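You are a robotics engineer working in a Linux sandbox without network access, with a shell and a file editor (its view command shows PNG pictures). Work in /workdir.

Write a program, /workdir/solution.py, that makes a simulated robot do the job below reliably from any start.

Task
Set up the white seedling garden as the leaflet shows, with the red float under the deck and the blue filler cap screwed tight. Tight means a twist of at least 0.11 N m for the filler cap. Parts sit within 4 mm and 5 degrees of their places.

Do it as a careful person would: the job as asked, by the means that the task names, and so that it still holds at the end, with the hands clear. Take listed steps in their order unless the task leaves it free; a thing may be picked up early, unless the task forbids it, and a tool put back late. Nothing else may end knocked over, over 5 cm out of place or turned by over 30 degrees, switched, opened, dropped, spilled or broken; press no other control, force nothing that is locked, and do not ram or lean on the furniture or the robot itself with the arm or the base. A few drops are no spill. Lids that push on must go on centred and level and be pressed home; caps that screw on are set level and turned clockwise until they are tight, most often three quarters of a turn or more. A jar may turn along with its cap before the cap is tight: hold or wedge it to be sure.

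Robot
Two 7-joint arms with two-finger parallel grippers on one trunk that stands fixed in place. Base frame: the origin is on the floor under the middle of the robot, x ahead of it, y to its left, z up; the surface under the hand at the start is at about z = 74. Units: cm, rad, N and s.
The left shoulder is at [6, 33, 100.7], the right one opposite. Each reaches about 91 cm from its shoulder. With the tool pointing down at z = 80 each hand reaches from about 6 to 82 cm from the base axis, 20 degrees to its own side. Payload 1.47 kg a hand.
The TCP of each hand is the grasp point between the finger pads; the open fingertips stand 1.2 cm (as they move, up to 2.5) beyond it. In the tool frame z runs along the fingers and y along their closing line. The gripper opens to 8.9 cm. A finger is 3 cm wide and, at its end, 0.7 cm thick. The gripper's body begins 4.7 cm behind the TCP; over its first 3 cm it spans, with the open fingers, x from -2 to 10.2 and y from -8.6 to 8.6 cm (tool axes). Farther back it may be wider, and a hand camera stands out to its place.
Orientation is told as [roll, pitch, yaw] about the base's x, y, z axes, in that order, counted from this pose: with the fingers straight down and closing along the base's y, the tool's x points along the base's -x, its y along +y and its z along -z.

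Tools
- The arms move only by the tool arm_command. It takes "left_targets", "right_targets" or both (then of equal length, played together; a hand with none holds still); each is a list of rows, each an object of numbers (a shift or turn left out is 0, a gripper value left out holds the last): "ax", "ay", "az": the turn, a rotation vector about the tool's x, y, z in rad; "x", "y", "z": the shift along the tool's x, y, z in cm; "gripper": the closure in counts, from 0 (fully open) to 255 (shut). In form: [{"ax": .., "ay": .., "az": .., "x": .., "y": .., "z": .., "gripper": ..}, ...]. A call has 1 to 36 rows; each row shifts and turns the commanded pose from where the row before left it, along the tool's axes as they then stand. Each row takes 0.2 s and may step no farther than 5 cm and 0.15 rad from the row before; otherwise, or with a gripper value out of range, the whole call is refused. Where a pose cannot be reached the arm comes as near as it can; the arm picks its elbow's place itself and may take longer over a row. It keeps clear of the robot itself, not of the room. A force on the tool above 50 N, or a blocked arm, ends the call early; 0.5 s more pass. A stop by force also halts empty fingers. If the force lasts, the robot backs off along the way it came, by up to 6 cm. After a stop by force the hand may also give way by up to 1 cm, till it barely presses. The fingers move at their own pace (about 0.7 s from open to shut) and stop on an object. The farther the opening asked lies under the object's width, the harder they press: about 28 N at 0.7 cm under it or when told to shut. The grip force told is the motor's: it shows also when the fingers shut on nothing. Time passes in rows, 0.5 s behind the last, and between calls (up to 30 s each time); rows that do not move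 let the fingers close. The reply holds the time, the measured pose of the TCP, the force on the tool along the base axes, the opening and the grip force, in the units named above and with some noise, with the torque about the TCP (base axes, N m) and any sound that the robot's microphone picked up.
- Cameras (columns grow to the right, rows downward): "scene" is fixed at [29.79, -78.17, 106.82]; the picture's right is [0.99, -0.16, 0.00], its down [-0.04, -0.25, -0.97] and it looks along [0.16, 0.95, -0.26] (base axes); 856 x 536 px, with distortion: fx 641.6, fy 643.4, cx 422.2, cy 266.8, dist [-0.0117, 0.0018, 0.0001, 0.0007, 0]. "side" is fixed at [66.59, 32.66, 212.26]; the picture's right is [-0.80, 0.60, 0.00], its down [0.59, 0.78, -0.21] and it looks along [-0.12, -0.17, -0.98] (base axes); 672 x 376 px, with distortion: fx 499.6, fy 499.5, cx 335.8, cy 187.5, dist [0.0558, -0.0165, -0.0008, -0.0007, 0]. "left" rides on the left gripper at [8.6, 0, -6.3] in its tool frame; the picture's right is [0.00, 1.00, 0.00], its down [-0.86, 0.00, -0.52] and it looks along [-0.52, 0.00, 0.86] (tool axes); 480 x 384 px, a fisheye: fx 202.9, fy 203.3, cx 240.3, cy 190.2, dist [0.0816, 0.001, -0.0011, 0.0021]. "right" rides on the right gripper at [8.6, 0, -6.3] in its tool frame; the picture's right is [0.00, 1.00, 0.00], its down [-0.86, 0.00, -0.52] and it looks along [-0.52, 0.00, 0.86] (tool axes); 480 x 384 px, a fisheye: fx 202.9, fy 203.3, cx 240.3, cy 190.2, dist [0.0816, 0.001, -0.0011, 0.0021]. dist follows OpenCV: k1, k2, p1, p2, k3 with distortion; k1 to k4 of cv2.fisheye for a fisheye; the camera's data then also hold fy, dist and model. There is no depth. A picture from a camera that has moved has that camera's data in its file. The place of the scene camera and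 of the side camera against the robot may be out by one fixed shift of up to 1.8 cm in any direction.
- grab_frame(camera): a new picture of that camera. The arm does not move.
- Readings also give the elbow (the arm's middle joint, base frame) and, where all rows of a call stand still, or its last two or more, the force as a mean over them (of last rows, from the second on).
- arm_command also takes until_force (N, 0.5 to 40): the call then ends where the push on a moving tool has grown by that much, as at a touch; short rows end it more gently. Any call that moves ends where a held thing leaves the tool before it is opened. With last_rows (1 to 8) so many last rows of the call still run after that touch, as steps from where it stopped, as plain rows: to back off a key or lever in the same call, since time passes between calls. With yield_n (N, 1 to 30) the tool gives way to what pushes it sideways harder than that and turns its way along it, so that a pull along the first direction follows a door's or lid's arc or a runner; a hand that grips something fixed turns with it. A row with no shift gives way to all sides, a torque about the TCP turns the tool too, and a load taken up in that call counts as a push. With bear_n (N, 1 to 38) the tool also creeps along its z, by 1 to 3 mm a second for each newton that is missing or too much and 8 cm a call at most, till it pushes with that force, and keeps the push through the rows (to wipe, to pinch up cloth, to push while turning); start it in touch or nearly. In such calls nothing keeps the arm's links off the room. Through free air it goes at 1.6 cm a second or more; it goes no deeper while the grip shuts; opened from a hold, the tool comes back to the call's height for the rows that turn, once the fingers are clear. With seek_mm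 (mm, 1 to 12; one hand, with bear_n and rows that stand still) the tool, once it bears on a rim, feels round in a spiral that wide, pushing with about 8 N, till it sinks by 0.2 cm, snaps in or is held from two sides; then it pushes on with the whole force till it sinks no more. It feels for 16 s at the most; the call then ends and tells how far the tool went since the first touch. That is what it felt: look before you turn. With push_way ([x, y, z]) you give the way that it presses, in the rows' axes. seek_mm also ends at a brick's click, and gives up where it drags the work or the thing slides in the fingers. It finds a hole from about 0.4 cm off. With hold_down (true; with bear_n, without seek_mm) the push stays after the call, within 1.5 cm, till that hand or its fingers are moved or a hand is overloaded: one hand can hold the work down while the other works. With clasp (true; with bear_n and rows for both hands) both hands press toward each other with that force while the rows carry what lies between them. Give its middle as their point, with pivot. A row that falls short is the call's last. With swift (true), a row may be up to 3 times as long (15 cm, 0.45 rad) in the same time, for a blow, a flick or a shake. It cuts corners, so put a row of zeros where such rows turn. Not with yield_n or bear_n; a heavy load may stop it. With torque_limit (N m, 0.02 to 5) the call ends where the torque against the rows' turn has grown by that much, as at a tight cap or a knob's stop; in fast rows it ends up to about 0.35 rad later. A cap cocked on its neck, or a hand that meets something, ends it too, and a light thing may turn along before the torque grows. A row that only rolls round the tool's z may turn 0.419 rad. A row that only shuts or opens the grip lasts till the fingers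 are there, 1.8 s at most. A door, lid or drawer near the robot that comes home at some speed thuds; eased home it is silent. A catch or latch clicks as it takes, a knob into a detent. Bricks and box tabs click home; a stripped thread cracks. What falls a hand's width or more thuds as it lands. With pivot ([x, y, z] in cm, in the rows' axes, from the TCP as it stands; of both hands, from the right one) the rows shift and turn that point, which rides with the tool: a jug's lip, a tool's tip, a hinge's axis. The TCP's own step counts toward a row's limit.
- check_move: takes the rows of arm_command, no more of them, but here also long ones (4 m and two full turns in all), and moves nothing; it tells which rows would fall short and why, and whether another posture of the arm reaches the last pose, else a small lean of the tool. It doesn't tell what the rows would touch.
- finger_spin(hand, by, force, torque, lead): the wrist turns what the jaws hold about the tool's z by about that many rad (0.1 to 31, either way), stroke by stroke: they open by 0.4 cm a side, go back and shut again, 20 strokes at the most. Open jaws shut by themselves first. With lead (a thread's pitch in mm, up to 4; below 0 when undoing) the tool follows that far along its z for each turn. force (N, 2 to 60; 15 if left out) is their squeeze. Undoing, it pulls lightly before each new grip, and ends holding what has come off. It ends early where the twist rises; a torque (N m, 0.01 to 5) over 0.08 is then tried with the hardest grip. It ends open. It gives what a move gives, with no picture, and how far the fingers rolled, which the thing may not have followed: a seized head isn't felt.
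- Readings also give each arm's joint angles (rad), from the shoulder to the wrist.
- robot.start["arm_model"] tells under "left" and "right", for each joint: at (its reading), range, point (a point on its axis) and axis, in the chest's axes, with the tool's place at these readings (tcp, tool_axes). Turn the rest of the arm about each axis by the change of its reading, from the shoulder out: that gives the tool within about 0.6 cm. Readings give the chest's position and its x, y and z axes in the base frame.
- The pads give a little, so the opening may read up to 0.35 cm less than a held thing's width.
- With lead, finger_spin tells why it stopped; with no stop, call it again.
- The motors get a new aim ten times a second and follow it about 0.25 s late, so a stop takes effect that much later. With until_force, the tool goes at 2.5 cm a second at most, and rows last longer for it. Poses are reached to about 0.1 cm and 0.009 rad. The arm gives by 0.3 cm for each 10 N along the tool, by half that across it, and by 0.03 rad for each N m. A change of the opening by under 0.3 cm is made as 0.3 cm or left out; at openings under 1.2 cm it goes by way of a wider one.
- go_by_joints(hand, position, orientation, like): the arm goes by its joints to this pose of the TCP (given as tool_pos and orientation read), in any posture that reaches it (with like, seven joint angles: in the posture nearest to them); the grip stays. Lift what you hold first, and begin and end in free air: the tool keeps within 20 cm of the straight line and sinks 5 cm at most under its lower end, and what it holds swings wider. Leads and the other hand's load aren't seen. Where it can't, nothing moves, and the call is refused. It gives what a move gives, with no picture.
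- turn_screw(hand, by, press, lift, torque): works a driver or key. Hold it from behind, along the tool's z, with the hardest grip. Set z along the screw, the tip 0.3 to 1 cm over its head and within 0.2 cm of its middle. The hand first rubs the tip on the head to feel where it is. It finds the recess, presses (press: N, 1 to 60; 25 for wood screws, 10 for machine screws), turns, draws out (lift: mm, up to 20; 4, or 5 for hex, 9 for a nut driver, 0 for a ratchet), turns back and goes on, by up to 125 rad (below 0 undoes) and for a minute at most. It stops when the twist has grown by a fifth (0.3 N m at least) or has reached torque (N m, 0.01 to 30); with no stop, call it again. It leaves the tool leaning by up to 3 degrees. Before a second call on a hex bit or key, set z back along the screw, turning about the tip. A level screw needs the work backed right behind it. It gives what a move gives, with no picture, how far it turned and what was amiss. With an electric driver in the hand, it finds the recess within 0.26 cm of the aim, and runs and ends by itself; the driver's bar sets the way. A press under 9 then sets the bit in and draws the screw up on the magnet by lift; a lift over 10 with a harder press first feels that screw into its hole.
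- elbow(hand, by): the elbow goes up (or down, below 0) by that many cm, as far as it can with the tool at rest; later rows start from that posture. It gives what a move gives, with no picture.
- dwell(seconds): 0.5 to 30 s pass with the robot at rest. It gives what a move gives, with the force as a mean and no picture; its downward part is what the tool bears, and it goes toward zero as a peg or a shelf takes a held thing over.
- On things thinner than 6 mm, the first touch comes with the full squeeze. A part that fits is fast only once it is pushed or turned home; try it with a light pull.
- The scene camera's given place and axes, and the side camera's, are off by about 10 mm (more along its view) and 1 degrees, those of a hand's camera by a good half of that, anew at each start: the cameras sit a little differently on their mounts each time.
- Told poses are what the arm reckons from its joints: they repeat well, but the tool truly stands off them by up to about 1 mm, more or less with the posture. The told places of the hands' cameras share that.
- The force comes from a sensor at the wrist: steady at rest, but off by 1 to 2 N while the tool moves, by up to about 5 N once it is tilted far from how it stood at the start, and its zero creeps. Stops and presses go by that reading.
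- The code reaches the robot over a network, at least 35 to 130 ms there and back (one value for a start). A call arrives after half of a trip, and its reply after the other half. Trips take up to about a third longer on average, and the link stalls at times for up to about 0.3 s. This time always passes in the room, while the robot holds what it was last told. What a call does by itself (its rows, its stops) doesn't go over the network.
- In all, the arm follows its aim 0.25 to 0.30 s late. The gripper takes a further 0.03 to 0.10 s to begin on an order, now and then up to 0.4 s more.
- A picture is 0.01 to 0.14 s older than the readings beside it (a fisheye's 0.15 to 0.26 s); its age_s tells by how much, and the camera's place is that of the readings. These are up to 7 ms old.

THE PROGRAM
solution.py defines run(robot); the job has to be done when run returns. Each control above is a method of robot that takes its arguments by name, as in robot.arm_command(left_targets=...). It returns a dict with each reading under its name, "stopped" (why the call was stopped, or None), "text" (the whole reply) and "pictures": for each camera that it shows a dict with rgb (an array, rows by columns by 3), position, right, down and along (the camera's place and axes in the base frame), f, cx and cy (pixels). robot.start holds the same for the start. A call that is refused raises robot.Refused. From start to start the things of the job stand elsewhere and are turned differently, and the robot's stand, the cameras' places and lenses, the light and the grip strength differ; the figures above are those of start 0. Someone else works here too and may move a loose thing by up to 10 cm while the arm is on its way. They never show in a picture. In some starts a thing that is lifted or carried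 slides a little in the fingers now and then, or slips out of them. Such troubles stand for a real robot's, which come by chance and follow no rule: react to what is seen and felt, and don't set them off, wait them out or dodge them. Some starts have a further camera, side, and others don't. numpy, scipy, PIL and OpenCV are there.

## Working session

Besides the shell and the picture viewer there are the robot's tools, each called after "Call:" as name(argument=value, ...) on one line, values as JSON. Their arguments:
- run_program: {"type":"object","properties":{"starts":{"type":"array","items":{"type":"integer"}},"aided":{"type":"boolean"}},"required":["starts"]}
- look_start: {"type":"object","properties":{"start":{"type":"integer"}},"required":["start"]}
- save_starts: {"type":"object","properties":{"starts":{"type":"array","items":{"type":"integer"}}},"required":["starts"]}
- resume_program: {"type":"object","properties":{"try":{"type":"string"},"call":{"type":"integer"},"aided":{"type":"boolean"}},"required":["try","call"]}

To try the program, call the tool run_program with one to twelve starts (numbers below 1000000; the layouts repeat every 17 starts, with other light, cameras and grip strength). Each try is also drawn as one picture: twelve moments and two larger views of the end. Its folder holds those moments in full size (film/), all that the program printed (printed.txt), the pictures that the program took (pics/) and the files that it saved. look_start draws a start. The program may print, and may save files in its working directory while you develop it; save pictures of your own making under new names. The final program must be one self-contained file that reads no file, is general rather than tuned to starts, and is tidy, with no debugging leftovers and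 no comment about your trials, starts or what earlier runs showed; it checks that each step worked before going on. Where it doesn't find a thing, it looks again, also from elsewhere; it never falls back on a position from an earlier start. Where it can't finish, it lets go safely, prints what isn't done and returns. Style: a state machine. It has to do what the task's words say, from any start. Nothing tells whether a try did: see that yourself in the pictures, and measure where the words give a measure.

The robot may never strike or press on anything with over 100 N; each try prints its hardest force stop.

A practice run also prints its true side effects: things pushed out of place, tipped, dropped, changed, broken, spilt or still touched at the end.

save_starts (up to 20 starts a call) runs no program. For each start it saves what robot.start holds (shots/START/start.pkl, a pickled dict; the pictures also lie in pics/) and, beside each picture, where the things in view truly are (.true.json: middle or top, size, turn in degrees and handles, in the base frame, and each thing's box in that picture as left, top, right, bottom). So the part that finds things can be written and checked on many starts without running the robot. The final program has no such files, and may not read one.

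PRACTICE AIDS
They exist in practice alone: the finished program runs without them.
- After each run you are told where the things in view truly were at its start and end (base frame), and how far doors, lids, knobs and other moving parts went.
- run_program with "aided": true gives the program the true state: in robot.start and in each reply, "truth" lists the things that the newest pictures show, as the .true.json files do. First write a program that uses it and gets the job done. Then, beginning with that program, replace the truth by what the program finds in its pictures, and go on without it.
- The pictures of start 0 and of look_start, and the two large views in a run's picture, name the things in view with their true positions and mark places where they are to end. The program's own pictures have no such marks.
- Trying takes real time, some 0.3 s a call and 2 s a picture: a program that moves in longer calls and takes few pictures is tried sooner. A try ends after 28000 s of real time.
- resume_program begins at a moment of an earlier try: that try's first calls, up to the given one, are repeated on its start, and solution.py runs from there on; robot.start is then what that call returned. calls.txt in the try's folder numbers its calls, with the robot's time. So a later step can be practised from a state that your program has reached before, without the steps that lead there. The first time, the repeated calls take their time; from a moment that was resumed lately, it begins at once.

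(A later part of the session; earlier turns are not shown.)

```bash
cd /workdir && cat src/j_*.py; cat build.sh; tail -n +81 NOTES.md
```

```text
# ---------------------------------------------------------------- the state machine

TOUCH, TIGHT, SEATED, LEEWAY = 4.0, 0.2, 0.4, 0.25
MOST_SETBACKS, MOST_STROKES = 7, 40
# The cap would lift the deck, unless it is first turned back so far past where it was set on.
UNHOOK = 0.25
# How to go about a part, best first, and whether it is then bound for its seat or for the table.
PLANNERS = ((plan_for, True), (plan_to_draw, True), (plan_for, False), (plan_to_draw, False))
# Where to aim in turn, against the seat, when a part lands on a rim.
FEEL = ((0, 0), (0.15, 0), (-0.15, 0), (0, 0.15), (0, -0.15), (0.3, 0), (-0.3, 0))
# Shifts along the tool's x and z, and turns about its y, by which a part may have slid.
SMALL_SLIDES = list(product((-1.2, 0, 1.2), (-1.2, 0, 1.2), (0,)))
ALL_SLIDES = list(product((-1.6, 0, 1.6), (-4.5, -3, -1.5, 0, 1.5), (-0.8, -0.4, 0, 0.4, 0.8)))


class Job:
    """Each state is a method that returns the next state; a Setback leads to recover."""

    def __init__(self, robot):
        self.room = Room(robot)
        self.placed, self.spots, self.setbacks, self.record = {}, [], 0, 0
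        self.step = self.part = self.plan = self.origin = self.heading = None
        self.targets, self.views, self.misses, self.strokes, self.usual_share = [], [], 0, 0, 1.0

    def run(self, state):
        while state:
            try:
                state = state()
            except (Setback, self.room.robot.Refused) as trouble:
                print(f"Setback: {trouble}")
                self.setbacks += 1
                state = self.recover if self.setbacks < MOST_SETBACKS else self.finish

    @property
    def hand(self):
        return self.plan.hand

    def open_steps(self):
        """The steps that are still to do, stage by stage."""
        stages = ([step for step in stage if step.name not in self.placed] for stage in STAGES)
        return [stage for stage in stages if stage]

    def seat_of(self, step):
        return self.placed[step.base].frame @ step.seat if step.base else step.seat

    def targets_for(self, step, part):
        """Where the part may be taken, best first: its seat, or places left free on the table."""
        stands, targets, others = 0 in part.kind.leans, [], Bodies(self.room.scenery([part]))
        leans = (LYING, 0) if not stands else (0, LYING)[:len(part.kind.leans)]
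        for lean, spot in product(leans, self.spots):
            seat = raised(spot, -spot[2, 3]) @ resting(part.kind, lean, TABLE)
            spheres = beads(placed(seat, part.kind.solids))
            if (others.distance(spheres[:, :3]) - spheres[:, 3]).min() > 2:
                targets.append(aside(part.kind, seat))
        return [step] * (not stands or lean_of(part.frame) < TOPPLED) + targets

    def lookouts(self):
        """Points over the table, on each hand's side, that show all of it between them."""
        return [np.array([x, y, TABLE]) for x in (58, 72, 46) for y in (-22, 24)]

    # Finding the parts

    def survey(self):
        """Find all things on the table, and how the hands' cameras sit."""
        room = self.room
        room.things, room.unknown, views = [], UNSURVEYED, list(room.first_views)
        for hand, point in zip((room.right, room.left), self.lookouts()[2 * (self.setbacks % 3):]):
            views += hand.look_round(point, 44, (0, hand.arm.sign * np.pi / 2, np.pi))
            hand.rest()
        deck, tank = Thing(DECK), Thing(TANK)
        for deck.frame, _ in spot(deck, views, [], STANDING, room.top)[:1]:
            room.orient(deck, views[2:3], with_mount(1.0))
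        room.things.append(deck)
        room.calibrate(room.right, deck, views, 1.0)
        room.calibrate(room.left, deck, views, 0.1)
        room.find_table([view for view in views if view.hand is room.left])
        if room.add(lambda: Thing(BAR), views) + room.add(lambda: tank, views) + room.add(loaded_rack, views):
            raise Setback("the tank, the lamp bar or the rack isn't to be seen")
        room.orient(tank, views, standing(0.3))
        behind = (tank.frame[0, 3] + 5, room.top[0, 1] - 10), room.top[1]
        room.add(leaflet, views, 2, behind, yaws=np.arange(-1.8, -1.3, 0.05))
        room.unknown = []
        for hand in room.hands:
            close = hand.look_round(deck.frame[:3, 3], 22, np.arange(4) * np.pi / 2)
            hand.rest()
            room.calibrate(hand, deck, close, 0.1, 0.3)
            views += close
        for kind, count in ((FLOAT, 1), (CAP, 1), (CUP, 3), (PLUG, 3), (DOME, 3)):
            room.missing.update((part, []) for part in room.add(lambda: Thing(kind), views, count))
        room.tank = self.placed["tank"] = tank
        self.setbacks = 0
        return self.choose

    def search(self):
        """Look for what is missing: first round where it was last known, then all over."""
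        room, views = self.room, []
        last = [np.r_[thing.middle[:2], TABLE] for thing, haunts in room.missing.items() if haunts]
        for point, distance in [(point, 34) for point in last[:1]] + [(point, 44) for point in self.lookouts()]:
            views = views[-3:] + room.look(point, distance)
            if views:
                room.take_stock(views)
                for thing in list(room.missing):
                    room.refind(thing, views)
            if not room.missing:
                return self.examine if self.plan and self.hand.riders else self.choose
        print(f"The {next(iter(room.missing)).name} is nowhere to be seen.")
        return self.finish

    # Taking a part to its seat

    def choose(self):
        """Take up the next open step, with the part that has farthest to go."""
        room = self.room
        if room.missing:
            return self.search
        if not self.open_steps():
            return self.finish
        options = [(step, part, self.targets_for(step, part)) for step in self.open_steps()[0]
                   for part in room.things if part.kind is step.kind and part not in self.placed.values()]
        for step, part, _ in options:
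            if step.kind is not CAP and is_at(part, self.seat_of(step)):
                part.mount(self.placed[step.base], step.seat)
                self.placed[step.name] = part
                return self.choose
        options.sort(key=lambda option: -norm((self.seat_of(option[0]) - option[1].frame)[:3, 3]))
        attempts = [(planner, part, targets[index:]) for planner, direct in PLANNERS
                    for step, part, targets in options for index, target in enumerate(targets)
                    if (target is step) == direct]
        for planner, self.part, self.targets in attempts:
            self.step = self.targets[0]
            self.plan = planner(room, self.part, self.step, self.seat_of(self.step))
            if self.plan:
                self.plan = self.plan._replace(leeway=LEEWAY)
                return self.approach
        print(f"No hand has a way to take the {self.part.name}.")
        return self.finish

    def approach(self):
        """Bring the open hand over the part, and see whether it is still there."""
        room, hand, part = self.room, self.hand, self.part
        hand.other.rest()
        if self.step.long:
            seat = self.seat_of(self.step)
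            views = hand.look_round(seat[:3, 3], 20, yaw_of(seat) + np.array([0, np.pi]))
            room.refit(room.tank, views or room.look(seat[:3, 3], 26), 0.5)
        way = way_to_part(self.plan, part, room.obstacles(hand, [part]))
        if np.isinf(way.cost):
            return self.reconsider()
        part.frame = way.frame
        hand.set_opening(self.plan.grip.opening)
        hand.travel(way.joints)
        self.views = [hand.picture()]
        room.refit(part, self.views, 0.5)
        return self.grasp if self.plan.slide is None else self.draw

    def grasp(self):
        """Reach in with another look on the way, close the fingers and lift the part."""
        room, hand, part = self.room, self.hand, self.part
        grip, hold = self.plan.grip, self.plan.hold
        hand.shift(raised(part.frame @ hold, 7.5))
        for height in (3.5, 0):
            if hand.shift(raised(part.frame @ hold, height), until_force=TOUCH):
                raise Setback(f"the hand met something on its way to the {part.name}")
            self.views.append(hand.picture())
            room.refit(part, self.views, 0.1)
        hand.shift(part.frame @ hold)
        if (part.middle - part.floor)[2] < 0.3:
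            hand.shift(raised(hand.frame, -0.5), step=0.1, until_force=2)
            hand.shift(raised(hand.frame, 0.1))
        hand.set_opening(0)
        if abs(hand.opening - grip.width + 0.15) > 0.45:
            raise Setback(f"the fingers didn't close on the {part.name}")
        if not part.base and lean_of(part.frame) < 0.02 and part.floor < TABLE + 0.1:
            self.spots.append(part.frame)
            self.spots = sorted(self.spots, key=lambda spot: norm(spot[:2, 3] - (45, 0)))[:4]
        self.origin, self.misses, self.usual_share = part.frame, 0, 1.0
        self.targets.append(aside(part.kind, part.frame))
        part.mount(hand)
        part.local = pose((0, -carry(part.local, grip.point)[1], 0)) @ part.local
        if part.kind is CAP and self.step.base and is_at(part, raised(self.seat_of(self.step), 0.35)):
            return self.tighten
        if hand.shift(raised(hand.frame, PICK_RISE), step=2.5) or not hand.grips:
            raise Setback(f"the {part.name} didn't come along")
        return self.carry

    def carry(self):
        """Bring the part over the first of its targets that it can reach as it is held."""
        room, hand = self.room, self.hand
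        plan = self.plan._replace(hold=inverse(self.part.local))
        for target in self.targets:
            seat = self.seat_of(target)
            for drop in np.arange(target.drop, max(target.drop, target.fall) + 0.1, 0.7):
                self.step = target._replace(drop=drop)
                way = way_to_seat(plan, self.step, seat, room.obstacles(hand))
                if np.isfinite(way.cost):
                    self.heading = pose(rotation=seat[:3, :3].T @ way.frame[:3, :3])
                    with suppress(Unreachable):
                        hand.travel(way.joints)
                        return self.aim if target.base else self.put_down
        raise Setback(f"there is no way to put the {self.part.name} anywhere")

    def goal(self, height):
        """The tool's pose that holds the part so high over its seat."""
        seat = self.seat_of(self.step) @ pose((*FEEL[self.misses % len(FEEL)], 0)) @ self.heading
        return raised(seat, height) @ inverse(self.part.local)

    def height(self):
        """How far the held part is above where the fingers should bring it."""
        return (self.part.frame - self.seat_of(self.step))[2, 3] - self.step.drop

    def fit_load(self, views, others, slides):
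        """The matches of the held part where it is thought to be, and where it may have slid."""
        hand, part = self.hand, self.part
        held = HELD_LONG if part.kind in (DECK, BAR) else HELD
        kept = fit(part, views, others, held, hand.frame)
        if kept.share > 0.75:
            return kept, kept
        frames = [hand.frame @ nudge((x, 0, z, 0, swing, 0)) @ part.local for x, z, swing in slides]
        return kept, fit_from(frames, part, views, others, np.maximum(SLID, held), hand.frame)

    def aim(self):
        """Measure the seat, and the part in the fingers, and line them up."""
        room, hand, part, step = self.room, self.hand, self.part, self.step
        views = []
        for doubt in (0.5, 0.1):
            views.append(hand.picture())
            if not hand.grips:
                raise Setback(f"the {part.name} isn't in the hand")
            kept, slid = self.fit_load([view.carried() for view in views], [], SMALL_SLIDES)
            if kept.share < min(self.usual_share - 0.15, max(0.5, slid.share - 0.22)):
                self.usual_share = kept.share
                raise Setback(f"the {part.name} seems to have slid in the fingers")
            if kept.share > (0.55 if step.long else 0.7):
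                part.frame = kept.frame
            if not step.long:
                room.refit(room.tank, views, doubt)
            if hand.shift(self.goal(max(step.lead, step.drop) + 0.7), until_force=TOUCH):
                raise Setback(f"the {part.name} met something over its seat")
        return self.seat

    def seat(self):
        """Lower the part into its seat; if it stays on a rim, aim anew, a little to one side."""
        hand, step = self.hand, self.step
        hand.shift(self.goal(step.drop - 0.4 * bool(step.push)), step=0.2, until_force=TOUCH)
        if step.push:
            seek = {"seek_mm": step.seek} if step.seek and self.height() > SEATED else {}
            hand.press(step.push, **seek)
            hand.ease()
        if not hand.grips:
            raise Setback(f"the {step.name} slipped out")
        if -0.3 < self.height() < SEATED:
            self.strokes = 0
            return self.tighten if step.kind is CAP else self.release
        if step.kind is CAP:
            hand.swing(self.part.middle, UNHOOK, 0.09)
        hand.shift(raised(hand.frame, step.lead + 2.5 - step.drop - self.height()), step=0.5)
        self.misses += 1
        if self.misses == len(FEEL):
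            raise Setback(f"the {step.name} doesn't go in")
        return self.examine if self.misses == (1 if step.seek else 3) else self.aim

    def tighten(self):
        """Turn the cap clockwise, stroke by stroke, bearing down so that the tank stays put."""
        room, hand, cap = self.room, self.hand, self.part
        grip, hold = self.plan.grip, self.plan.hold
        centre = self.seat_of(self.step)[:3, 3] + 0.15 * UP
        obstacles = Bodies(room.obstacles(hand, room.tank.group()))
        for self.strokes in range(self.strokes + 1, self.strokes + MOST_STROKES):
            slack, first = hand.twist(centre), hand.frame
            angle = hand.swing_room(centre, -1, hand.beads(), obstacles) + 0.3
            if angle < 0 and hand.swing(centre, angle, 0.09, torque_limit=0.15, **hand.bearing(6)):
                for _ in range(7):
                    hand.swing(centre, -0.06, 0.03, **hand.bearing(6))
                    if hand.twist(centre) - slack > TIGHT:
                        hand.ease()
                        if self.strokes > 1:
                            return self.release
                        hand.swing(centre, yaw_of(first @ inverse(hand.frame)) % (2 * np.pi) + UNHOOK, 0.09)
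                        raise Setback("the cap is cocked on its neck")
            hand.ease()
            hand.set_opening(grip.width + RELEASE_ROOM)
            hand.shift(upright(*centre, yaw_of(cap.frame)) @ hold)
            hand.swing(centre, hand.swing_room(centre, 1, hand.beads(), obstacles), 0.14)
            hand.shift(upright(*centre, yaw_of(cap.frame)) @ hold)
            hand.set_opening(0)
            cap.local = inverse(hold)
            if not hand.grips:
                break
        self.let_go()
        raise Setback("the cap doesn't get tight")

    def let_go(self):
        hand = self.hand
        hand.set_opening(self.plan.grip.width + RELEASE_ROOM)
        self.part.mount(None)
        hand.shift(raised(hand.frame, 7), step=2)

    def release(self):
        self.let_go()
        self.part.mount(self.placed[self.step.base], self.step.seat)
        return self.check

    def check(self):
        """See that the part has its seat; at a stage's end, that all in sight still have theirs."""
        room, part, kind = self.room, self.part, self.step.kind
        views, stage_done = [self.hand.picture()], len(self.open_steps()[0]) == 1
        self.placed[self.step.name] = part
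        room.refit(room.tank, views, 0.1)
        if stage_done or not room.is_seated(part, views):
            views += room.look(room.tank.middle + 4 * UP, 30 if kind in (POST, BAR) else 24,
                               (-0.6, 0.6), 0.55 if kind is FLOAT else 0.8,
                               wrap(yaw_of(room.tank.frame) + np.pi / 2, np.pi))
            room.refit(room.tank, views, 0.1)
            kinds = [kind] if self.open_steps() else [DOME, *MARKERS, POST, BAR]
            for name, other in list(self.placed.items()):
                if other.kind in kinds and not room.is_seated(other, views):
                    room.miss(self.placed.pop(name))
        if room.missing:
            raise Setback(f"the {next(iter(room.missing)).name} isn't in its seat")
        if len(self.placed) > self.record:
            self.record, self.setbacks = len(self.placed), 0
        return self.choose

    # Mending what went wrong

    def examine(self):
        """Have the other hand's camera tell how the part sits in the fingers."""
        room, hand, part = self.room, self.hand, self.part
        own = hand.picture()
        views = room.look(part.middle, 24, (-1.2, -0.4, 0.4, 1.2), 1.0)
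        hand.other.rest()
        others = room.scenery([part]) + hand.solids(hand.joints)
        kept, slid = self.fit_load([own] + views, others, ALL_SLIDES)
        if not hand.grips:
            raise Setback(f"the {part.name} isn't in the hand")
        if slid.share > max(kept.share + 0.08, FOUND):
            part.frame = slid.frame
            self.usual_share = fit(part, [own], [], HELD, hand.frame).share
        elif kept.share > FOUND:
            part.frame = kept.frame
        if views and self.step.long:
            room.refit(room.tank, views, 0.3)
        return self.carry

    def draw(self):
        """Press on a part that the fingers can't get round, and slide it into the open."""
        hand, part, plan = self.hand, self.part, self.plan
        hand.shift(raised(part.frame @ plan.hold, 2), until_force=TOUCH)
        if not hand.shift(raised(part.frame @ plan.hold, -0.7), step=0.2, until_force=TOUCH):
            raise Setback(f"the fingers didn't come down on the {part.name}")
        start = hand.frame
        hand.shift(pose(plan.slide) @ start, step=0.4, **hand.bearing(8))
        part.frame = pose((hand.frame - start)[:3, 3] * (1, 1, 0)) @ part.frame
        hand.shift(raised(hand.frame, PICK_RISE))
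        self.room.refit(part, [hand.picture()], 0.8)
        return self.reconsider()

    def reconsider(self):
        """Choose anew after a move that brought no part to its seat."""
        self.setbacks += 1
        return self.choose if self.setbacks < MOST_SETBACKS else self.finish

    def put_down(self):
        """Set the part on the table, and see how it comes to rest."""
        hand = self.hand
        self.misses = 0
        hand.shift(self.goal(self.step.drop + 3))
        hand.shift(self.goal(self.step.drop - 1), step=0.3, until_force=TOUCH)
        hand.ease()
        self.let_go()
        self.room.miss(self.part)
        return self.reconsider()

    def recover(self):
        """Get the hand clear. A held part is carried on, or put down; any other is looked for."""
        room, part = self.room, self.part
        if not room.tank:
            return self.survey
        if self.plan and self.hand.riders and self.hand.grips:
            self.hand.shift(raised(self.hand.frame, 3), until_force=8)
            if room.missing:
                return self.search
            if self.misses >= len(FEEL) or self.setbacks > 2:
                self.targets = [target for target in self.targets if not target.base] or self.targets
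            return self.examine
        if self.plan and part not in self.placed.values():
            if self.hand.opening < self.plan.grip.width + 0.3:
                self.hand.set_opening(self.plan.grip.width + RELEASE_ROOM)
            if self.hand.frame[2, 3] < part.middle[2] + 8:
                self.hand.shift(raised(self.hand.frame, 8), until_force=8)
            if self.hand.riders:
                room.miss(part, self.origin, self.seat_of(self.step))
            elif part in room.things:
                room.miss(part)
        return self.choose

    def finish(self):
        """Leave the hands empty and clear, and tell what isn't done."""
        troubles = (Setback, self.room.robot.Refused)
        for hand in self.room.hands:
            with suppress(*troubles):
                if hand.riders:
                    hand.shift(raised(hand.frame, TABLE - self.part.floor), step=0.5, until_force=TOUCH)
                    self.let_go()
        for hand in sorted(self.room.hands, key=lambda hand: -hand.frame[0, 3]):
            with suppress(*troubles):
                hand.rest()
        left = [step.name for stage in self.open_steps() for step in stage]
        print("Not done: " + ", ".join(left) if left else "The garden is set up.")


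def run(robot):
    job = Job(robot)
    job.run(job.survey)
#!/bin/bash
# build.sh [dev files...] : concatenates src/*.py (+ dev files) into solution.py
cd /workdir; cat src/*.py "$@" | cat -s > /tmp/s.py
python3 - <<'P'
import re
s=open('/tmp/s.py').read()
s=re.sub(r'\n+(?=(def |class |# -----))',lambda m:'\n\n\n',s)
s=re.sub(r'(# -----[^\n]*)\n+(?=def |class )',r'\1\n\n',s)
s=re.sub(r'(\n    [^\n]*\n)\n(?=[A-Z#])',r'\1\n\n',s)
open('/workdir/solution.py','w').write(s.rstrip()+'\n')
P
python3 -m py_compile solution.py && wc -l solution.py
```

```bash
cd /workdir && cat shapefit.py; echo ------; cat x1.py; echo -----; cat x2.py; echo -----; cat x3.py; echo ----; cat show.py; echo ----; cat t9.py; echo; ls runs | tail -20
```

```text
"""optimise a kind's profile on logged views"""
from show import *
from scipy.optimize import minimize
def score(kind,cases,detail=False):
    tot=[]
    for v,frame,others in cases:
        t=Thing(kind,frame); p,*r=visible_edges(t,v,opaque(others+t.solids()),True)
        if len(p)<5: continue
        n,pl,su=v.edge_profiles(p,*r,4); tot.append((su*np.exp(-.5*(pl/.8)**2)).max(1).mean())
    return np.round(tot,2) if detail else np.mean(tot)
class Frozen(View):
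    camera=None
def freeze(v):
    c=v.camera; v.__class__=Frozen; v.camera=c; return v
def optimise(mk,x0,cases,groups,step=.1):
    """groups: index of the free xy offset for each case"""
    x0=np.array(x0,float); n=len(x0); G=max(groups)+1
    def f(x,detail=False):
        return -score(mk(x[:n]),[(v,pose((*x[n+2*g:n+2*g+2],0))@fr,o) for (v,fr,o),g in zip(cases,groups)],detail)+(0 if detail else .15*np.sum((x[:n]-x0)**2)+.2*np.sum(x[n:]**2))
    x=np.r_[x0,np.zeros(2*G)]; print('before',-f(x,True)); best=f(x)
    for s in (step,step,step/2,step/2,step/4):
        for k in list(range(n,len(x)))+list(range(n)):
            for d in (s,-s):
                while True:
                    y=x.copy(); y[k]+=d; e=f(y)
                    if e<best: x,best=y,e
                    else: break
    print('after',-f(x,True),x[:n],x[n:]); return x
def near(room,v,name):
    return min((t for t in room.things if t.name.startswith(name)),key=lambda t:norm(t.frame[:3,3]-v.hand.frame[:3,3]))
------
from show import *
from collections import defaultdict
R=defaultdict(list)
for run in ['026_start%d'%s for s in (73,74,75,76,77,78)]:
    L,S,room=load(run)
    for i in range(20,len(L),2):
        T=L[i][2].get('truth')
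        if not T: continue
        T=T['things'] if isinstance(T,dict) else T
        tt=[t for t in T if 'tank' in t['name']]
        v=at(L,room,i); tank=room.tank
        if not tt or not tank or norm(v.camera[:3,3]-tank.middle)>32: continue
        f=tank.frame.copy(); f[:2,3]=tt[0]['centre'][:2]; tank.frame=f
        B=opaque(room.scenery())
        for th in [tank]+[t for t in tank.riders if t.kind is DECK]:
            p,*r=visible_edges(th,v,B,True)
            if len(p)<8: continue
            n,pl,su=v.edge_profiles(p,*r,8)
            k=np.argmax(su*np.exp(-.5*(pl/4)**2),1); a=np.arange(len(p)); off=pl[a,k]*norm(p-v.camera[:3,3])/205; s=su[a,k]
            q=carry(inverse(th.frame),p); eye=carry(inverse(th.frame),v.camera[:3,3])
            for x,o,w,pp in zip(q,off,s,p):
                if w<.5: continue
                el=np.degrees(np.arcsin(unit(eye-x)[2]))
                if th is tank:
                    part='sock' if abs(x[0])>15.05 else 'long' if abs(x[1])>5.45 else 'end' if abs(x[0])>14.9 else 'ring' if abs(x[1])<3 else 'corner'
                    z='bot' if x[2]<.01 else 'top' if x[2]>6.49 else 'mid'
                else:
                    part='d-out' if abs(x[1])>5.1 or abs(x[0])>14.6 else 'slot' if x[2]>1.85 and x[1]<-3 else 'neck' if x[2]>2.1 else 'hole'; z='bot' if x[2]<.01 else 'top'
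                    if part=='slot': z='near' if (x[1]+3.8)*(eye[1]+3.8)>0 else 'far'; z+='' if abs(abs(x[1]+3.8)-.3)<.01 else '-end'
                R[part,z,int(el//25)*25].append(o)
for k in sorted(R):
    if len(R[k])>60: print(k,len(R[k]),np.percentile(R[k],[25,50,75]))
-----
from show import *
import re
def mk(b,t,s): return TANK._replace(edges=[prism("white", oblong(30, 11, corner=0.4), b, t), TANK.edges[1]]+[prism("white", circle(1.37, x, 0, 24), b, s) for x in (-SOCKET_X, SOCKET_X)])
K=[mk(0,7,6.5),mk(.2,7,6.5),mk(.2,7.07,6.57),mk(.25,7.1,6.6)]
E=[]
for run in ['026_start%d'%s for s in (73,74,75,76,77,78)]:
    L,S,room=load(run); st=None; pics=[]
    for l in open(f'runs/{run}/trace.txt'):
        if l[0]=='[': st=l.split()[1]; first=True
        elif l.startswith('  pic') and st=='AIM':
            if not first: pics.append(int(l.split()[1]))
            first=False
    for i in pics:
        T=L[i][2].get('truth'); tt=[t for t in T or [] if 'tank' in t['name']]
        v0=at(L,room,i-1); v=at(L,room,i); tank=room.tank
        if not tt or any(r.kind in (DECK,BAR) for r in v.hand.riders): continue
        row=[]
        for tank.kind in K:
            f=tank.frame
            m=fit(tank,[v0,v],room.scenery(tank.group()),standing(.3),pose(tank.middle)); row.append([*(m.frame[:2,3]-tt[0]['centre'][:2]),m.share])
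        E.append((int(run[-2:]),row))
for s in range(73,79):
    a=np.array([r for k,r in E if k==s]); print(s,len(a),'mean',a.mean(0).ravel(),'\n      sd  ',a.std(0).ravel())
a=np.array([r for k,r in E]); print(np.sqrt((a**2).mean(0)).round(3).tolist(),np.abs(a).max(0))
-----
from show import *
def job_at(run,call,state):
    S=pickle.load(open(f'runs/{run}/snaps.pkl','rb')); return restore(Stub(),S[call,state])
if __name__=='__main__':
    j=job_at('028_start80',104,'carry'); room,hand=j.room,j.hand
    for hold in (j.plan.hold,inverse(j.part.local)):
        seat=j.seat_of(j.step); print(six(hold),way_to_seat(j.plan._replace(hold=hold),j.step,seat,room.obstacles(hand)).cost)
        for h in (0,5.7):
            goal=raised(seat,h)@hold; print(' wrist',norm(goal[:3,3]-24.7*goal[:3,2]-hand.arm.shoulder))
            q,g=hand.arm.solve(np.repeat(goal[None],7,0),hand.arm.seeds(np.repeat(goal[None],7,0)),np.array(ELBOW_OFFSETS)); print(g,hand.arm.slack(q),hand.gaps(q,Bodies(room.obstacles(hand)),hand.beads()).min(1))
    print([t.name for t in j.targets],j.spots)
----
"""show.py RUN pic:thing[:half] ... -> v/a.png; thing index/name in the room state of the NEXT picture (after the fits)"""
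from off import *
_o=open; exec(open('dev/log.py').read().split("_view_init =")[0].replace("open('trace.txt', 'w')","sys.stdout"))
def load(run):
    L=pickle.load(open(glob.glob(f'runs/{run}*')[0]+'/log.pkl','rb')); S=pickle.load(open(glob.glob(f'runs/{run}*')[0]+'/snaps.pkl','rb'))
    s=list(S.values())[-1]; room=Room.__new__(Room); room.readings=s['start']; room.left,room.right=room.hands=[Hand(room,x) for x in HANDS]
    return L,S,room
def at(L,room,i):
    side,rd,p,st=L[i]; set_room(room,st); room.readings=rd; v=View(getattr(room,side),p); v.pic=p; return v
def whole(v,room,dots=True,gain=1.3,scale=1.5):
    im=cv2.resize((255*np.clip(v.pic['rgb']*gain/255,0,1)**.8).astype(np.uint8),None,fx=scale,fy=scale,interpolation=cv2.INTER_CUBIC); B=opaque(room.scenery())
    for t in room.things if dots else []:
        if t.kind.edges:
            for u in (v.project(visible_edges(t,v,B,True)[0])+.5)*scale-.5: cv2.circle(im,(int(u[0]*16),int(u[1]*16)),10,(255,0,255),-1,cv2.LINE_AA,4)
    return im
if __name__=='__main__':
    L,S,room=load(sys.argv[1]); ims=[]
    for a in sys.argv[2:]:
        i=int(a.strip('n')); ims.append(whole(at(L,room,i),room,'n' not in a))
    lib.grid(ims,2 if len(ims)<5 else 3,'v/a.png',sys.argv[2:])
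----
"""t9.py half run_start:pic:name[:n] ... zoomed overlays from several runs (name '-' = whole picture; half may be given per item as :hN)"""
from show import *
ims=[]; C={}; labels=[]
for a in sys.argv[2:]:
    run,i,name,*o=a.split(':'); run=run.replace('_','_start'); half=next((float(x[1:]) for x in o if x[0]=='h'),float(sys.argv[1]))
    if run not in C: C[run]=load(run)
    L,S,room=C[run]; v=at(L,room,int(i)); labels.append(a[4:])
    if name=='-': ims.append(cv2.resize(whole(v,room,'n' not in o)[:,72:648],(400,400),interpolation=cv2.INTER_AREA)); continue
    t=min([t for t in room.things if t.name.startswith(name)],key=lambda t:norm(t.frame[:3,3]-v.hand.frame[:3,3])); P=carry(t.frame,np.vstack([e.points for e in t.kind.edges]).mean(0))
    ims.append(overlay(v,[t],P,half,400,room.scenery(t.group()),1.2,'n' not in o))
lib.grid(ims,min(4,len(ims)),'v/a.png',labels)

025_start71
026_start73
026_start74
026_start75
026_start76
026_start77
026_start78
027_start76
028_start79
028_start80
028_start81
028_start82
028_start83
028_start84
028_start85
028_start86
028_start87
028_start88
028_start89
029_start87
```

```bash
cd /workdir && cat dev/log.py; cat sum.py; cat tr.sh; cat resume.py; ls dev
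```

```text
import pickle, os, traceback, time, io, base64, zlib
np.set_printoptions(precision=2, suppress=True, linewidth=200)
LOG, SNAPS, DEV = [], {}, {'job': None, 'stop': None}
_trace = open('trace.txt', 'w')
def note(*a): print(*a, file=_trace, flush=True)
def six(f): return np.r_[f[:3, 3], np.degrees(turn_of(f))]
KINDS = {k.name: k for k in [TANK, DECK, FLOAT, CAP, CUP, PLUG, DOME, POST, BAR, RACK, STAND, SHEET] + MARKERS}
def room_state(room):
    ix = lambda b: None if b is None else b.side if isinstance(b, Hand) else room.things.index(b) if b in room.things else None
    return dict(things=[(t.name, ix(t.base), t.local if ix(t.base) is not None else t.frame) for t in room.things], top=room.top,
                hands=[(h.correction, h.doubt, h.wood, h.home) for h in room.hands])
def set_room(room, s):
    room.things = [Thing(KINDS[n]) for n, _, _ in s['things']]; room.top = s['top']; room.unknown = []; room.missing = {}; room.tank = next((t for t in room.things if t.kind is TANK), None)
    for h, (h.correction, h.doubt, h.wood, h.home) in zip(room.hands, s['hands']): h.riders = []
    for t, (_, b, local) in zip(room.things, s['things']):
        t.mount(None if b is None else getattr(room, b) if isinstance(b, str) else room.things[b], local)
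def plain(r): return {k: v for k, v in r.items() if k not in ('pictures', 'text')}
class _P(pickle.Pickler):
    def persistent_id(s, o):
        if isinstance(o, type) and globals().get(o.__name__) is o: return 'class ' + o.__name__
        if isinstance(o, Kind): return 'kind ' + o.name
        if isinstance(o, Hand): return 'hand ' + o.side
        if isinstance(o, View): return 'none -'
def snapshot(job):
    room = job.room; f = io.BytesIO()
    _P(f).dump(({k: v for k, v in vars(job).items() if k not in ('room', 'views')}, {k: v for k, v in vars(room).items() if k not in ('robot', 'readings', 'left', 'right', 'hands')},
                [{k: v for k, v in vars(h).items() if k not in ('room', 'arm')} for h in room.hands]))
    return dict(blob=f.getvalue(), start=DEV['start'], readings=plain(room.readings))
def restore(robot, s):
    DEV['start'] = s['start']
    room = Room.__new__(Room); room.robot, room.readings = robot, s['start']
    room.left, room.right = room.hands = [Hand(room, side) for side in HANDS]
    room.readings = {**s['readings'], 'stopped': None}
    class U(pickle.Unpickler):
        def persistent_load(s, i):
            a, b = i.split(' ', 1)
            return globals()[b] if a == 'class' else KINDS[b] if a == 'kind' else getattr(room, b) if a == 'hand' else None
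    j, r, hs = U(io.BytesIO(s['blob'])).load()
    job = Job.__new__(Job); job.room, job.views = room, []; vars(job).update(j); vars(room).update(r)
    for h, d in zip(room.hands, hs): vars(h).update(d)
    return job
class Counted:
    def __init__(s, robot): s.r, s.n, s.start, s.Refused = robot, 0, robot.start, robot.Refused
    def __getattr__(s, name):
        def f(**a):
            s.n += 1
            r = getattr(s.r, name)(**a)
            if name == 'grab_frame': DEV['truth'] = r.get('truth')
            return r
        return f
_view_init = View.__init__
def _logged(self, hand, picture):
    _view_init(self, hand, picture)
    self.number = len(LOG)
    LOG.append((hand.side, plain(hand.room.readings), dict(picture, truth=DEV.get('truth')), room_state(hand.room)))
    note(f'  pic {self.number}')
View.__init__ = _logged
_call = Room.call
def _told(self, control, **a):
    t = self.readings['time_s']; s = _call(self, control, **a); r = self.readings
    side = a.get('hand') or ('left' if 'left_targets' in a else 'right')
    if control == 'go_by_joints':
        note(f"  go {side} {np.array(a['position'])} q {np.array(r[side+'_joint angles'])} dq {np.abs(np.array(r[side+'_joint angles'])-a['like']).max():.2f} dp {norm(np.array(r[side+'_tool_pos'])-a['position']):.2f} w {r[side+'_gripper_width']} {r['time_s']-t:.1f}s {s or ''}")
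    elif control == 'dwell' and DEV.get('state') == 'tighten' and r[DEV['job'].hand.side + '_torque'][2] > 0.05:
        note('  dwell', r[DEV['job'].hand.side + '_wrist_force'], r[DEV['job'].hand.side + '_torque'])
    elif control != 'dwell':
        o = {k: v for k, v in a.items() if not k.endswith('targets') and k not in ('push_way', 'pivot')}
        note(f"  {control[:3]} {o or ''} {r[side+'_tool_pos']} m{(getattr(self, side).frame - getattr(self, side).aim)[:3, 3]} F {r[side+'_wrist_force']} T {r[side+'_torque']} w {r[side+'_gripper_width']} g {r[side+'_grip_force']} el {np.array(r[side+'_elbow'])[1]} {r['time_s']-t:.1f}s {(s or '')[:17] + (s or '')[28:90]}".replace(', ', ','))
    extra = [(k, v) for k, v in r.items() if k not in ('pictures', 'text', 'stopped', 'time_s', 'truth') and not k.startswith(('left', 'right', 'chest', 'stopped'))]
    if extra and extra != DEV.get('extra'): note('     !', extra)
    DEV['extra'] = extra
    if any('leant' in k for k, _ in extra): _print('LEANT', extra[0][0])
    if DEV.get('text'): note(r['text'])
    return s
Room.call = _told
TRUE = {'tank': ('tank', 3.5), 'deck': ('deck', 1.1), 'float': ('float', 4.1), 'net cup': ('cup', 2.5), 'plug': ('plug', 2.6), 'dome': ('dome', 2.3), 'post': ('post', 8.5), 'marker': ('marker', 2.3)}
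def error(thing, frame):
    k = TRUE.get(thing.name if 'marker' not in thing.name else 'marker'); T = DEV.get('truth')
    if not k or not T: return ''
    T = T['things'] if isinstance(T, dict) else T
    e = [carry(frame, (0, 0, k[1])) - t['centre'] for t in T if k[0] in t['name']]
    return f' e {min(e, key=norm).round(1)}' if e and min(map(norm, e)) < 4 else ''
_fit = fit
def fit(thing, views, others, spread, pivot=None, alone=False):
    m = _fit(thing, views, others, spread, pivot, alone)
    if DEV['job'] and DEV.get('state') not in ('survey', 'search') and not DEV.get('quiet') and not (np.ndim(spread) == 1 and spread[0] == 0.05):
        p = thing.frame if pivot is None else pivot
        d = inverse(p) @ m.frame @ inverse(thing.frame) @ p
        note(f"    fit {thing.name} {m.share:.2f} {m.hits:.0f} d {six(d)}{error(thing, m.frame)}")
    return m
_fit_from = fit_from
def fit_from(frames, thing, views, others, spread, pivot=None):
    DEV['quiet'] = True; m = _fit_from(frames, thing, views, others, spread, pivot); DEV['quiet'] = False
    p = thing.frame if pivot is None else pivot
    note(f"    best {thing.name} {m.share:.2f} {m.hits:.0f} d {six(inverse(p) @ m.frame @ inverse(thing.frame) @ p)} lean {lean_of(m.frame):.2f}{error(thing, m.frame)}")
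    return m
_find = Room.find
def find(self, thing, views, area, rest=STANDING, **o):
    r = _find(self, thing, views, area, rest, **o)
    if r: note(f"    find {thing.name} lean {lean_of(rest):.1f} z {rest[2, 3]:.0f}", *[f"{s:.2f}{f[:2, 3].round(1)}" for s, f in r[:4]])
    return r
Room.find = find
_seated = Room.is_seated
def is_seated(self, part, views):
    r = _seated(self, part, views)
    if not r: note('    DOUBT', part.name, len(views))
    return r
Room.is_seated = is_seated
_pin = Room.pin_down
def pin_down(self, thing, views):
    r = _pin(self, thing, views); note('    PIN', thing.name, r, thing.middle, f'lean {lean_of(thing.frame):.2f}', error(thing, thing.frame)); return r
Room.pin_down = pin_down
_print = print
def print(*a, **k):
    if not k: _print('SAY', *a, file=_trace, flush=True)
    _print(*a, **k) if k or not str(a[0]).startswith('Setback') and len(str(a[0])) < 60 else None
def dump():
    pickle.dump(LOG, open('log.pkl', 'wb')); pickle.dump(SNAPS, open('snaps.pkl', 'wb'))
def traced(name):
    inner = getattr(Job, name)
    def state(job):
        n = job.room.robot.n + DEV.get('offset', 0); DEV['state'] = name
        SNAPS[n, name] = snapshot(job)
        if DEV['stop'] and DEV['stop'](job, name): return None
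        o = f"[{n}] {name.upper()} t={job.room.readings['time_s']:.0f}"
        if name == 'approach': o += f" {job.step.name} {job.part.frame[:2,3]} {job.hand.side} cost {job.plan.cost:.1f} tilt {lean_of(job.plan.hold @ pose(rotation=TOOL_DOWN)):.2f}{'' if job.step.base else ' ASIDE'}{'' if job.plan.slide is None else ' DRAW'}"
        if name in ('release', 'tighten'): o += f" off {six(inverse(job.seat_of(job.step)) @ job.part.frame)}"
        note(o)
        return inner(job)
    state.__name__ = name
    setattr(Job, name, state)
for _n in 'survey choose approach grasp carry aim seat tighten release check search recover examine put_down draw finish'.split():
    if hasattr(Job, _n): traced(_n)
RESUME = None
def run(robot):
    robot = Counted(robot); t0 = time.process_time()
    try:
        if RESUME:
            (DEV['offset'], name), s = pickle.loads(zlib.decompress(base64.b64decode(RESUME))); job = restore(robot, s)
        else:
            DEV['start'] = plain(robot.start); job = Job(robot); name = 'survey'
        DEV['job'] = job
        job.run(getattr(job, name))
    except Exception:
        traceback.print_exc()
    note('cpu', time.process_time() - t0)
    dump()
#!/usr/bin/env python3
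"""sum.py RUN [start..] : events per start"""
import sys,glob,re
for d in sorted(glob.glob(f'/workdir/runs/{sys.argv[1]}_*'),key=lambda d:int(d.split('start')[1])):
    if sys.argv[2:] and d.split('start')[1] not in sys.argv[2:]: continue
    print('==',d.split('/')[-1]); step=''; state=''; pic=''; seats=0; call=''
    for l in open(d+'/trace.txt'):
        l=re.sub(r' +',' ',l.strip()).replace('[ ','[').replace(' ]',']')
        m=re.match(r'\[(\d+)\] (\w+) t=\d+ ?(.*)',l)
        if m:
            call,state=m[1],m[2]
            if state=='APPROACH':
                if seats>1: print(f'  {step}: {seats} tries')
                step=re.sub(r" at the| in the|'s end| cost \S+|\[.*\] ",'',m[3]); seats=0
            seats+=state=='SEAT'
            if state in ('EXAMINE','PUT_DOWN','DRAW'): print(f'  {call} {state} {step}')
        elif l.startswith('pic'): pic=l[4:]
        elif l.startswith(('SAY','!','DOUBT','PIN','HOOK')) and 'first touch' not in l and not l.startswith("! [('hardest"): print(f'  {call} {state[:4]} p{pic} {step}: {l[:110]}')
        elif l.startswith('fit') and ' e [' in l and state!='CHECK':
            e=[float(x) for x in l.split(' e [')[1][:-1].split()]; sh=float(re.search(r' (\d\.\d\d) \d+ d',l)[1])
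            if max(map(abs,e))>0.35 and seats==0: print(f'  {call} {state[:4]} p{pic} {step}: {l[:110]}')
    if seats>1: print(f'  {step}: {seats} tries')
#!/bin/bash
# tr.sh RUN [from-pattern] : compact trace
f=$(ls -d /workdir/runs/$1* | head -1)/trace.txt
sed -n "/${2:-.}/,\$p" $f | grep -v "^  go.*s $" | grep -v "^  arm  .*s $" | sed 's/  */ /g; s/\[ /[/g; s/ \]/]/g' | awk '/^ pic/{printf "%s", $0; next} {print}' | cut -c1-${W:-190}
"""resume.py RUN CALL [STATE] -> dev/resume.py holding that snapshot"""
import sys,pickle,zlib,base64,glob
S=pickle.load(open(glob.glob(f'runs/{sys.argv[1]}*')[0]+'/snaps.pkl','rb'))
k=[k for k in S if k[0]==int(sys.argv[2]) and (len(sys.argv)<4 or k[1]==sys.argv[3])][0]
open('dev/resume.py','w').write(f"RESUME = {base64.b64encode(zlib.compress(pickle.dumps((k,S[k]))))!r}\n"); print(k)
log.py
resume.py
skip.py
survey.py
x.py
y.py
```

```bash
cd /workdir; W=150 ./tr.sh 028_start83 "APPROACH.*green" | head -70
```

```text
[911] APPROACH t=1205 green marker [57.17 -32.55] right cost 0.9 tilt 0.00
 pic 126 fit rack 0.75 429 d [0.02 -0.01 0. 0. 0. 0.04]
 fit green marker 0.84 44 d [-0.22 -0.02 0. 0. 0. 0.] e [-0.2 -0.1 0.]
[916] GRASP t=1214
 arm {'until_force': 4.0} [56.97,-32.58,83.83] m[0.01 -0. 0.04] F [0.3,0.1,-0.4] T [0.0,0.03,-0.01] w 3.88 g 0.1 el -13.69 2.2s 
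 pic 127 fit rack 0.71 757 d [0.03 -0. 0. 0. 0. -0.01]
 fit green marker 0.80 82 d [-0.02 0. 0. 0. 0. -0.] e [-0.2 -0.1 0.]
 arm {'until_force': 4.0} [56.96,-32.63,80.32] m[-0.01 -0.05 0.03] F [0.3,0.4,-0.4] T [-0.05,0.03,-0.01] w 3.88 g 0.1 el -13.5 2.4s 
 pic 128 fit rack 0.70 1023 d [0.01 0. 0. 0. 0. -0.01]
 fit green marker 0.78 119 d [0.02 0. 0. 0. 0. -0.01] e [-0.2 -0.1 0.]
[926] CARRY t=1226
[931] AIM t=1233
 pic 129 fit green marker 0.82 29 d [-0.05 0.03 -0.03 -0.03 -0.56 -0.] e [0.1 -0.1 -0.]
 fit tank 0.81 271 d [-0.01 -0.2 0. 0. 0. -0.] e [0.1 -0.2 0.]
 arm {'until_force': 4.0} [64.1,-1.54,87.69] m[-0.04 0.03 -0.02] F [0.1,0.1,-0.4] T [0.0,0.01,-0.01] w 2.4 g 28.1 el -21.69 1.9s 
 pic 130 fit green marker 0.86 59 d [-0.01 0.01 0.01 -0.01 -0.01 -0.] e [0. -0.1 0.]
 fit tank 0.80 512 d [-0. 0.01 0. 0. 0. -0.02] e [0.1 -0.2 0.]
 arm {'until_force': 4.0} [64.12,-1.55,87.73] m[-0.03 0. 0.01] F [0.1,0.2,-0.3] T [-0.01,0.01,-0.02] w 2.4 g 27.5 el -21.69 1.1s 
[937] SEAT t=1238
 arm {'until_force': 4.0} [64.15,-1.54,85.82] m[-0. 0.01 0.4] F [0.0,0.5,0.1] T [-0.06,-0.01,0.0] w 2.4 g 27.7 el -21.59 3.3s stopped in row 12d): the
 arm {'bear_n': 5} [64.19,-1.51,85.81] m[0.04 0.03 -0.01] F [-2.2,-0.8,5.4] T [-0.15,0.11,-0.02] w 2.4 g 28.1 el -21.49 1.4s 
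[940] RELEASE t=1243 off [0.02 0.03 -0.01 0.44 0.16 179.89]
[942] CHECK t=1246
 pic 131 fit tank 0.80 279 d [-0. -0. 0. 0. 0. -0.02] e [0.1 -0.2 0.]
 fit green marker 0.84 45 d [-0.01 0.03 0.01 -0.16 -0.14 -0.06] e [0. -0.2 0.]
 fit green marker 0.84 43 d [-0.03 0.04 -0.05 -0.13 -0.99 -0.48] e [0. -0.1 -0.1]
[944] CHOOSE t=1247
[944] APPROACH t=1247 purple marker [62.21 -32.55] right cost 0.5 tilt 0.00
 pic 132 fit rack 0.76 476 d [0. 0.03 0. 0. 0. 0.04]
 fit purple marker 0.88 46 d [0.05 -0. 0. 0. 0. 0.] e [0.1 -0.1 0.]
[948] GRASP t=1252
 arm {'until_force': 4.0} [62.25,-32.55,83.79] m[-0.02 -0.02 -0.] F [0.1,0.1,-0.1] T [-0.01,0.01,-0.01] w 3.8 g 0.1 el -32.79 2.3s 
 pic 133 fit rack 0.74 844 d [-0. 0. 0. 0. 0. -0.02]
 fit purple marker 0.89 92 d [-0.01 0. 0. 0. 0. -0.] e [0.1 -0.1 0.]
 arm {'until_force': 4.0} [62.19,-32.5,80.28] m[-0.07 0.02 -0.01] F [0.1,0.2,-0.3] T [-0.01,0.0,-0.01] w 3.8 g 0.0 el -32.79 2.4s 
 pic 134 fit rack 0.73 1124 d [0. -0. 0. 0. 0. 0.02]
 fit purple marker 0.87 133 d [-0.01 -0. 0. 0. 0. 0.] e [0.1 -0.1 0.]
[958] CARRY t=1265
[961] AIM t=1269
 pic 135 fit purple marker 0.68 26 d [0.08 -0.01 -0.02 0.01 1.98 -0.] e [0.2 -0. 0.]
 best purple marker 0.79 32 d [-0.81 0.02 0.5 -0.03 8.52 0.] lean 0.15 e [-0.3 -0.1 -0.5]
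 fit tank 0.84 290 d [0.01 -0.01 0. 0. 0. 0.01] e [0.1 -0.2 0.]
 arm {'until_force': 4.0} [64.41,-8.37,87.65] m[0.01 0.02 0.] F [0.0,0.4,-0.4] T [-0.04,0.0,-0.02] w 2.4 g 27.4 el -24.92 2.7s 
 pic 136 fit purple marker 0.76 56 d [0.08 -0.01 -0.05 0.01 2.51 0.] e [0.2 -0.1 0.]
 fit tank 0.82 540 d [-0.01 0.01 0. 0. 0. -0.] e [0.1 -0.2 0.]
 arm {'until_force': 4.0} [64.34,-8.41,87.7] m[0.03 -0.01 0.1] F [0.1,0.4,-0.3] T [-0.03,0.02,-0.01] w 2.4 g 28.4 el -24.82 1.1s 
[967] SEAT t=1275
 arm {'until_force': 4.0} [64.35,-8.39,86.94] m[0.04 0.01 1.64] F [0.5,0.5,0.1] T [-0.04,0.04,-0.01] w 2.4 g 27.8 el -24.7 1.8s stopped in row 6 ): th
 arm {'bear_n': 5} [64.43,-8.42,86.36] m[0.08 -0.03 -0.58] F [2.7,0.0,-0.5] T [-0.01,-0.1,-0.02] w 2.4 g 27.8 el -24.69 1.5s 
[971] AIM t=1281
 pic 137 fit purple marker 0.72 27 d [0.06 -0.01 -0.05 0.02 1.54 -0.] e [0.4 0. 0.1]
 best purple marker 0.77 31 d [-0.79 0.04 0.47 -0.06 7.7 -0.] lean 0.14 e [-0.2 -0.1 -0.4]
 fit tank 0.80 273 d [-0.01 -0.02 0. 0. 0. 0.01] e [0.1 -0.2 0.]
 arm {'until_force': 4.0} [64.37,-8.4,87.49] m[-0.02 0.02 -0.07] F [-0.1,0.5,-0.5] T [-0.05,-0.02,0.0] w 2.4 g 27.8 el -24.68 1.8s 
 pic 138 fit purple marker 0.59 43 d [0. -0.02 -0.03 0.02 0.46 -0.] e [0.4 -0.1 0.1]
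 best purple marker 0.73 51 d [-0.27 0.05 0.16 -0.07 -2.94 0.01] lean 0.06 e [-0. -0.1 -0.1]
 fit tank 0.72 470 d [0. -0.01 0. 0. 0. -0.01] e [0.1 -0.2 0.]
 arm {'until_force': 4.0} [64.36,-8.42,87.49] m[-0.03 0.01 -0.07] F [-0.2,0.2,-0.5] T [-0.03,-0.03,0.0] w 2.4 g 27.6 el -24.62 1.3s 
[977] SEAT t=1286
 arm {'until_force': 4.0} [64.39,-8.42,86.93] m[-0. 0.01 1.67] F [0.1,0.2,-0.3] T [-0.02,0.01,-0.01] w 2.4 g 27.7 el -24.6 1.7s stopped in row 5 ): th
 arm {'bear_n': 5} [64.55,-8.42,86.58] m[0.16 0. -0.35] F [3.1,0.6,0.3] T [-0.03,-0.19,0.01] w 2.4 g 28.0 el -24.6 1.4s 
[981] AIM t=1292
 pic 139 fit purple marker 0.59 24 d [0.09 -0.02 -0.03 0.02 1.98 -0.] e [0.6 0. 0.1]
 best purple marker 0.67 28 d [-0.89 0.02 0.55 -0.03 10.27 0.] lean 0.18 e [0. -0. -0.3]
 fit tank 0.81 305 d [-0.05 0.01 0. 0. 0. 0.02] e [0.1 -0.2 0.]
 arm {'until_force': 4.0} [63.98,-8.42,87.56] m[-0.07 0.01 0.] F [-0.4,0.6,-0.6] T [-0.08,-0.03,0.0] w 2.4 g 27.9 el -24.8 1.8s 
 pic 140 fit purple marker 0.72 52 d [-0.07 0.01 0.02 -0.02 -1.78 0.] e [0.2 0. 0.]
 best purple marker 0.79 59 d [-0.88 0.06 0.56 -0.09 2.58 0.] lean 0.05 e [-0.4 -0.1 -0.4]
 fit tank 0.73 515 d [-0.01 -0.01 0. 0. 0. -0.01] e [0.1 -0.2 0.]
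 arm {'until_force': 4.0} [64.06,-8.46,87.59] m[-0.04 -0.03 0.02] F [0.0,0.3,-0.4] T [-0.04,-0.01,0.0] w 2.4 g 27.7 el -24.81 1.3s 
```

```bash
cd /workdir && python3 t9.py 3 028_83:133:purple:n 028_83:134:purple:n 028_83:135:purple:n 028_83:135:purple 028_83:128:green:n 028_83:129:green:n 028_83:129:green 028_83:131:green
```

```text
(no output)
```

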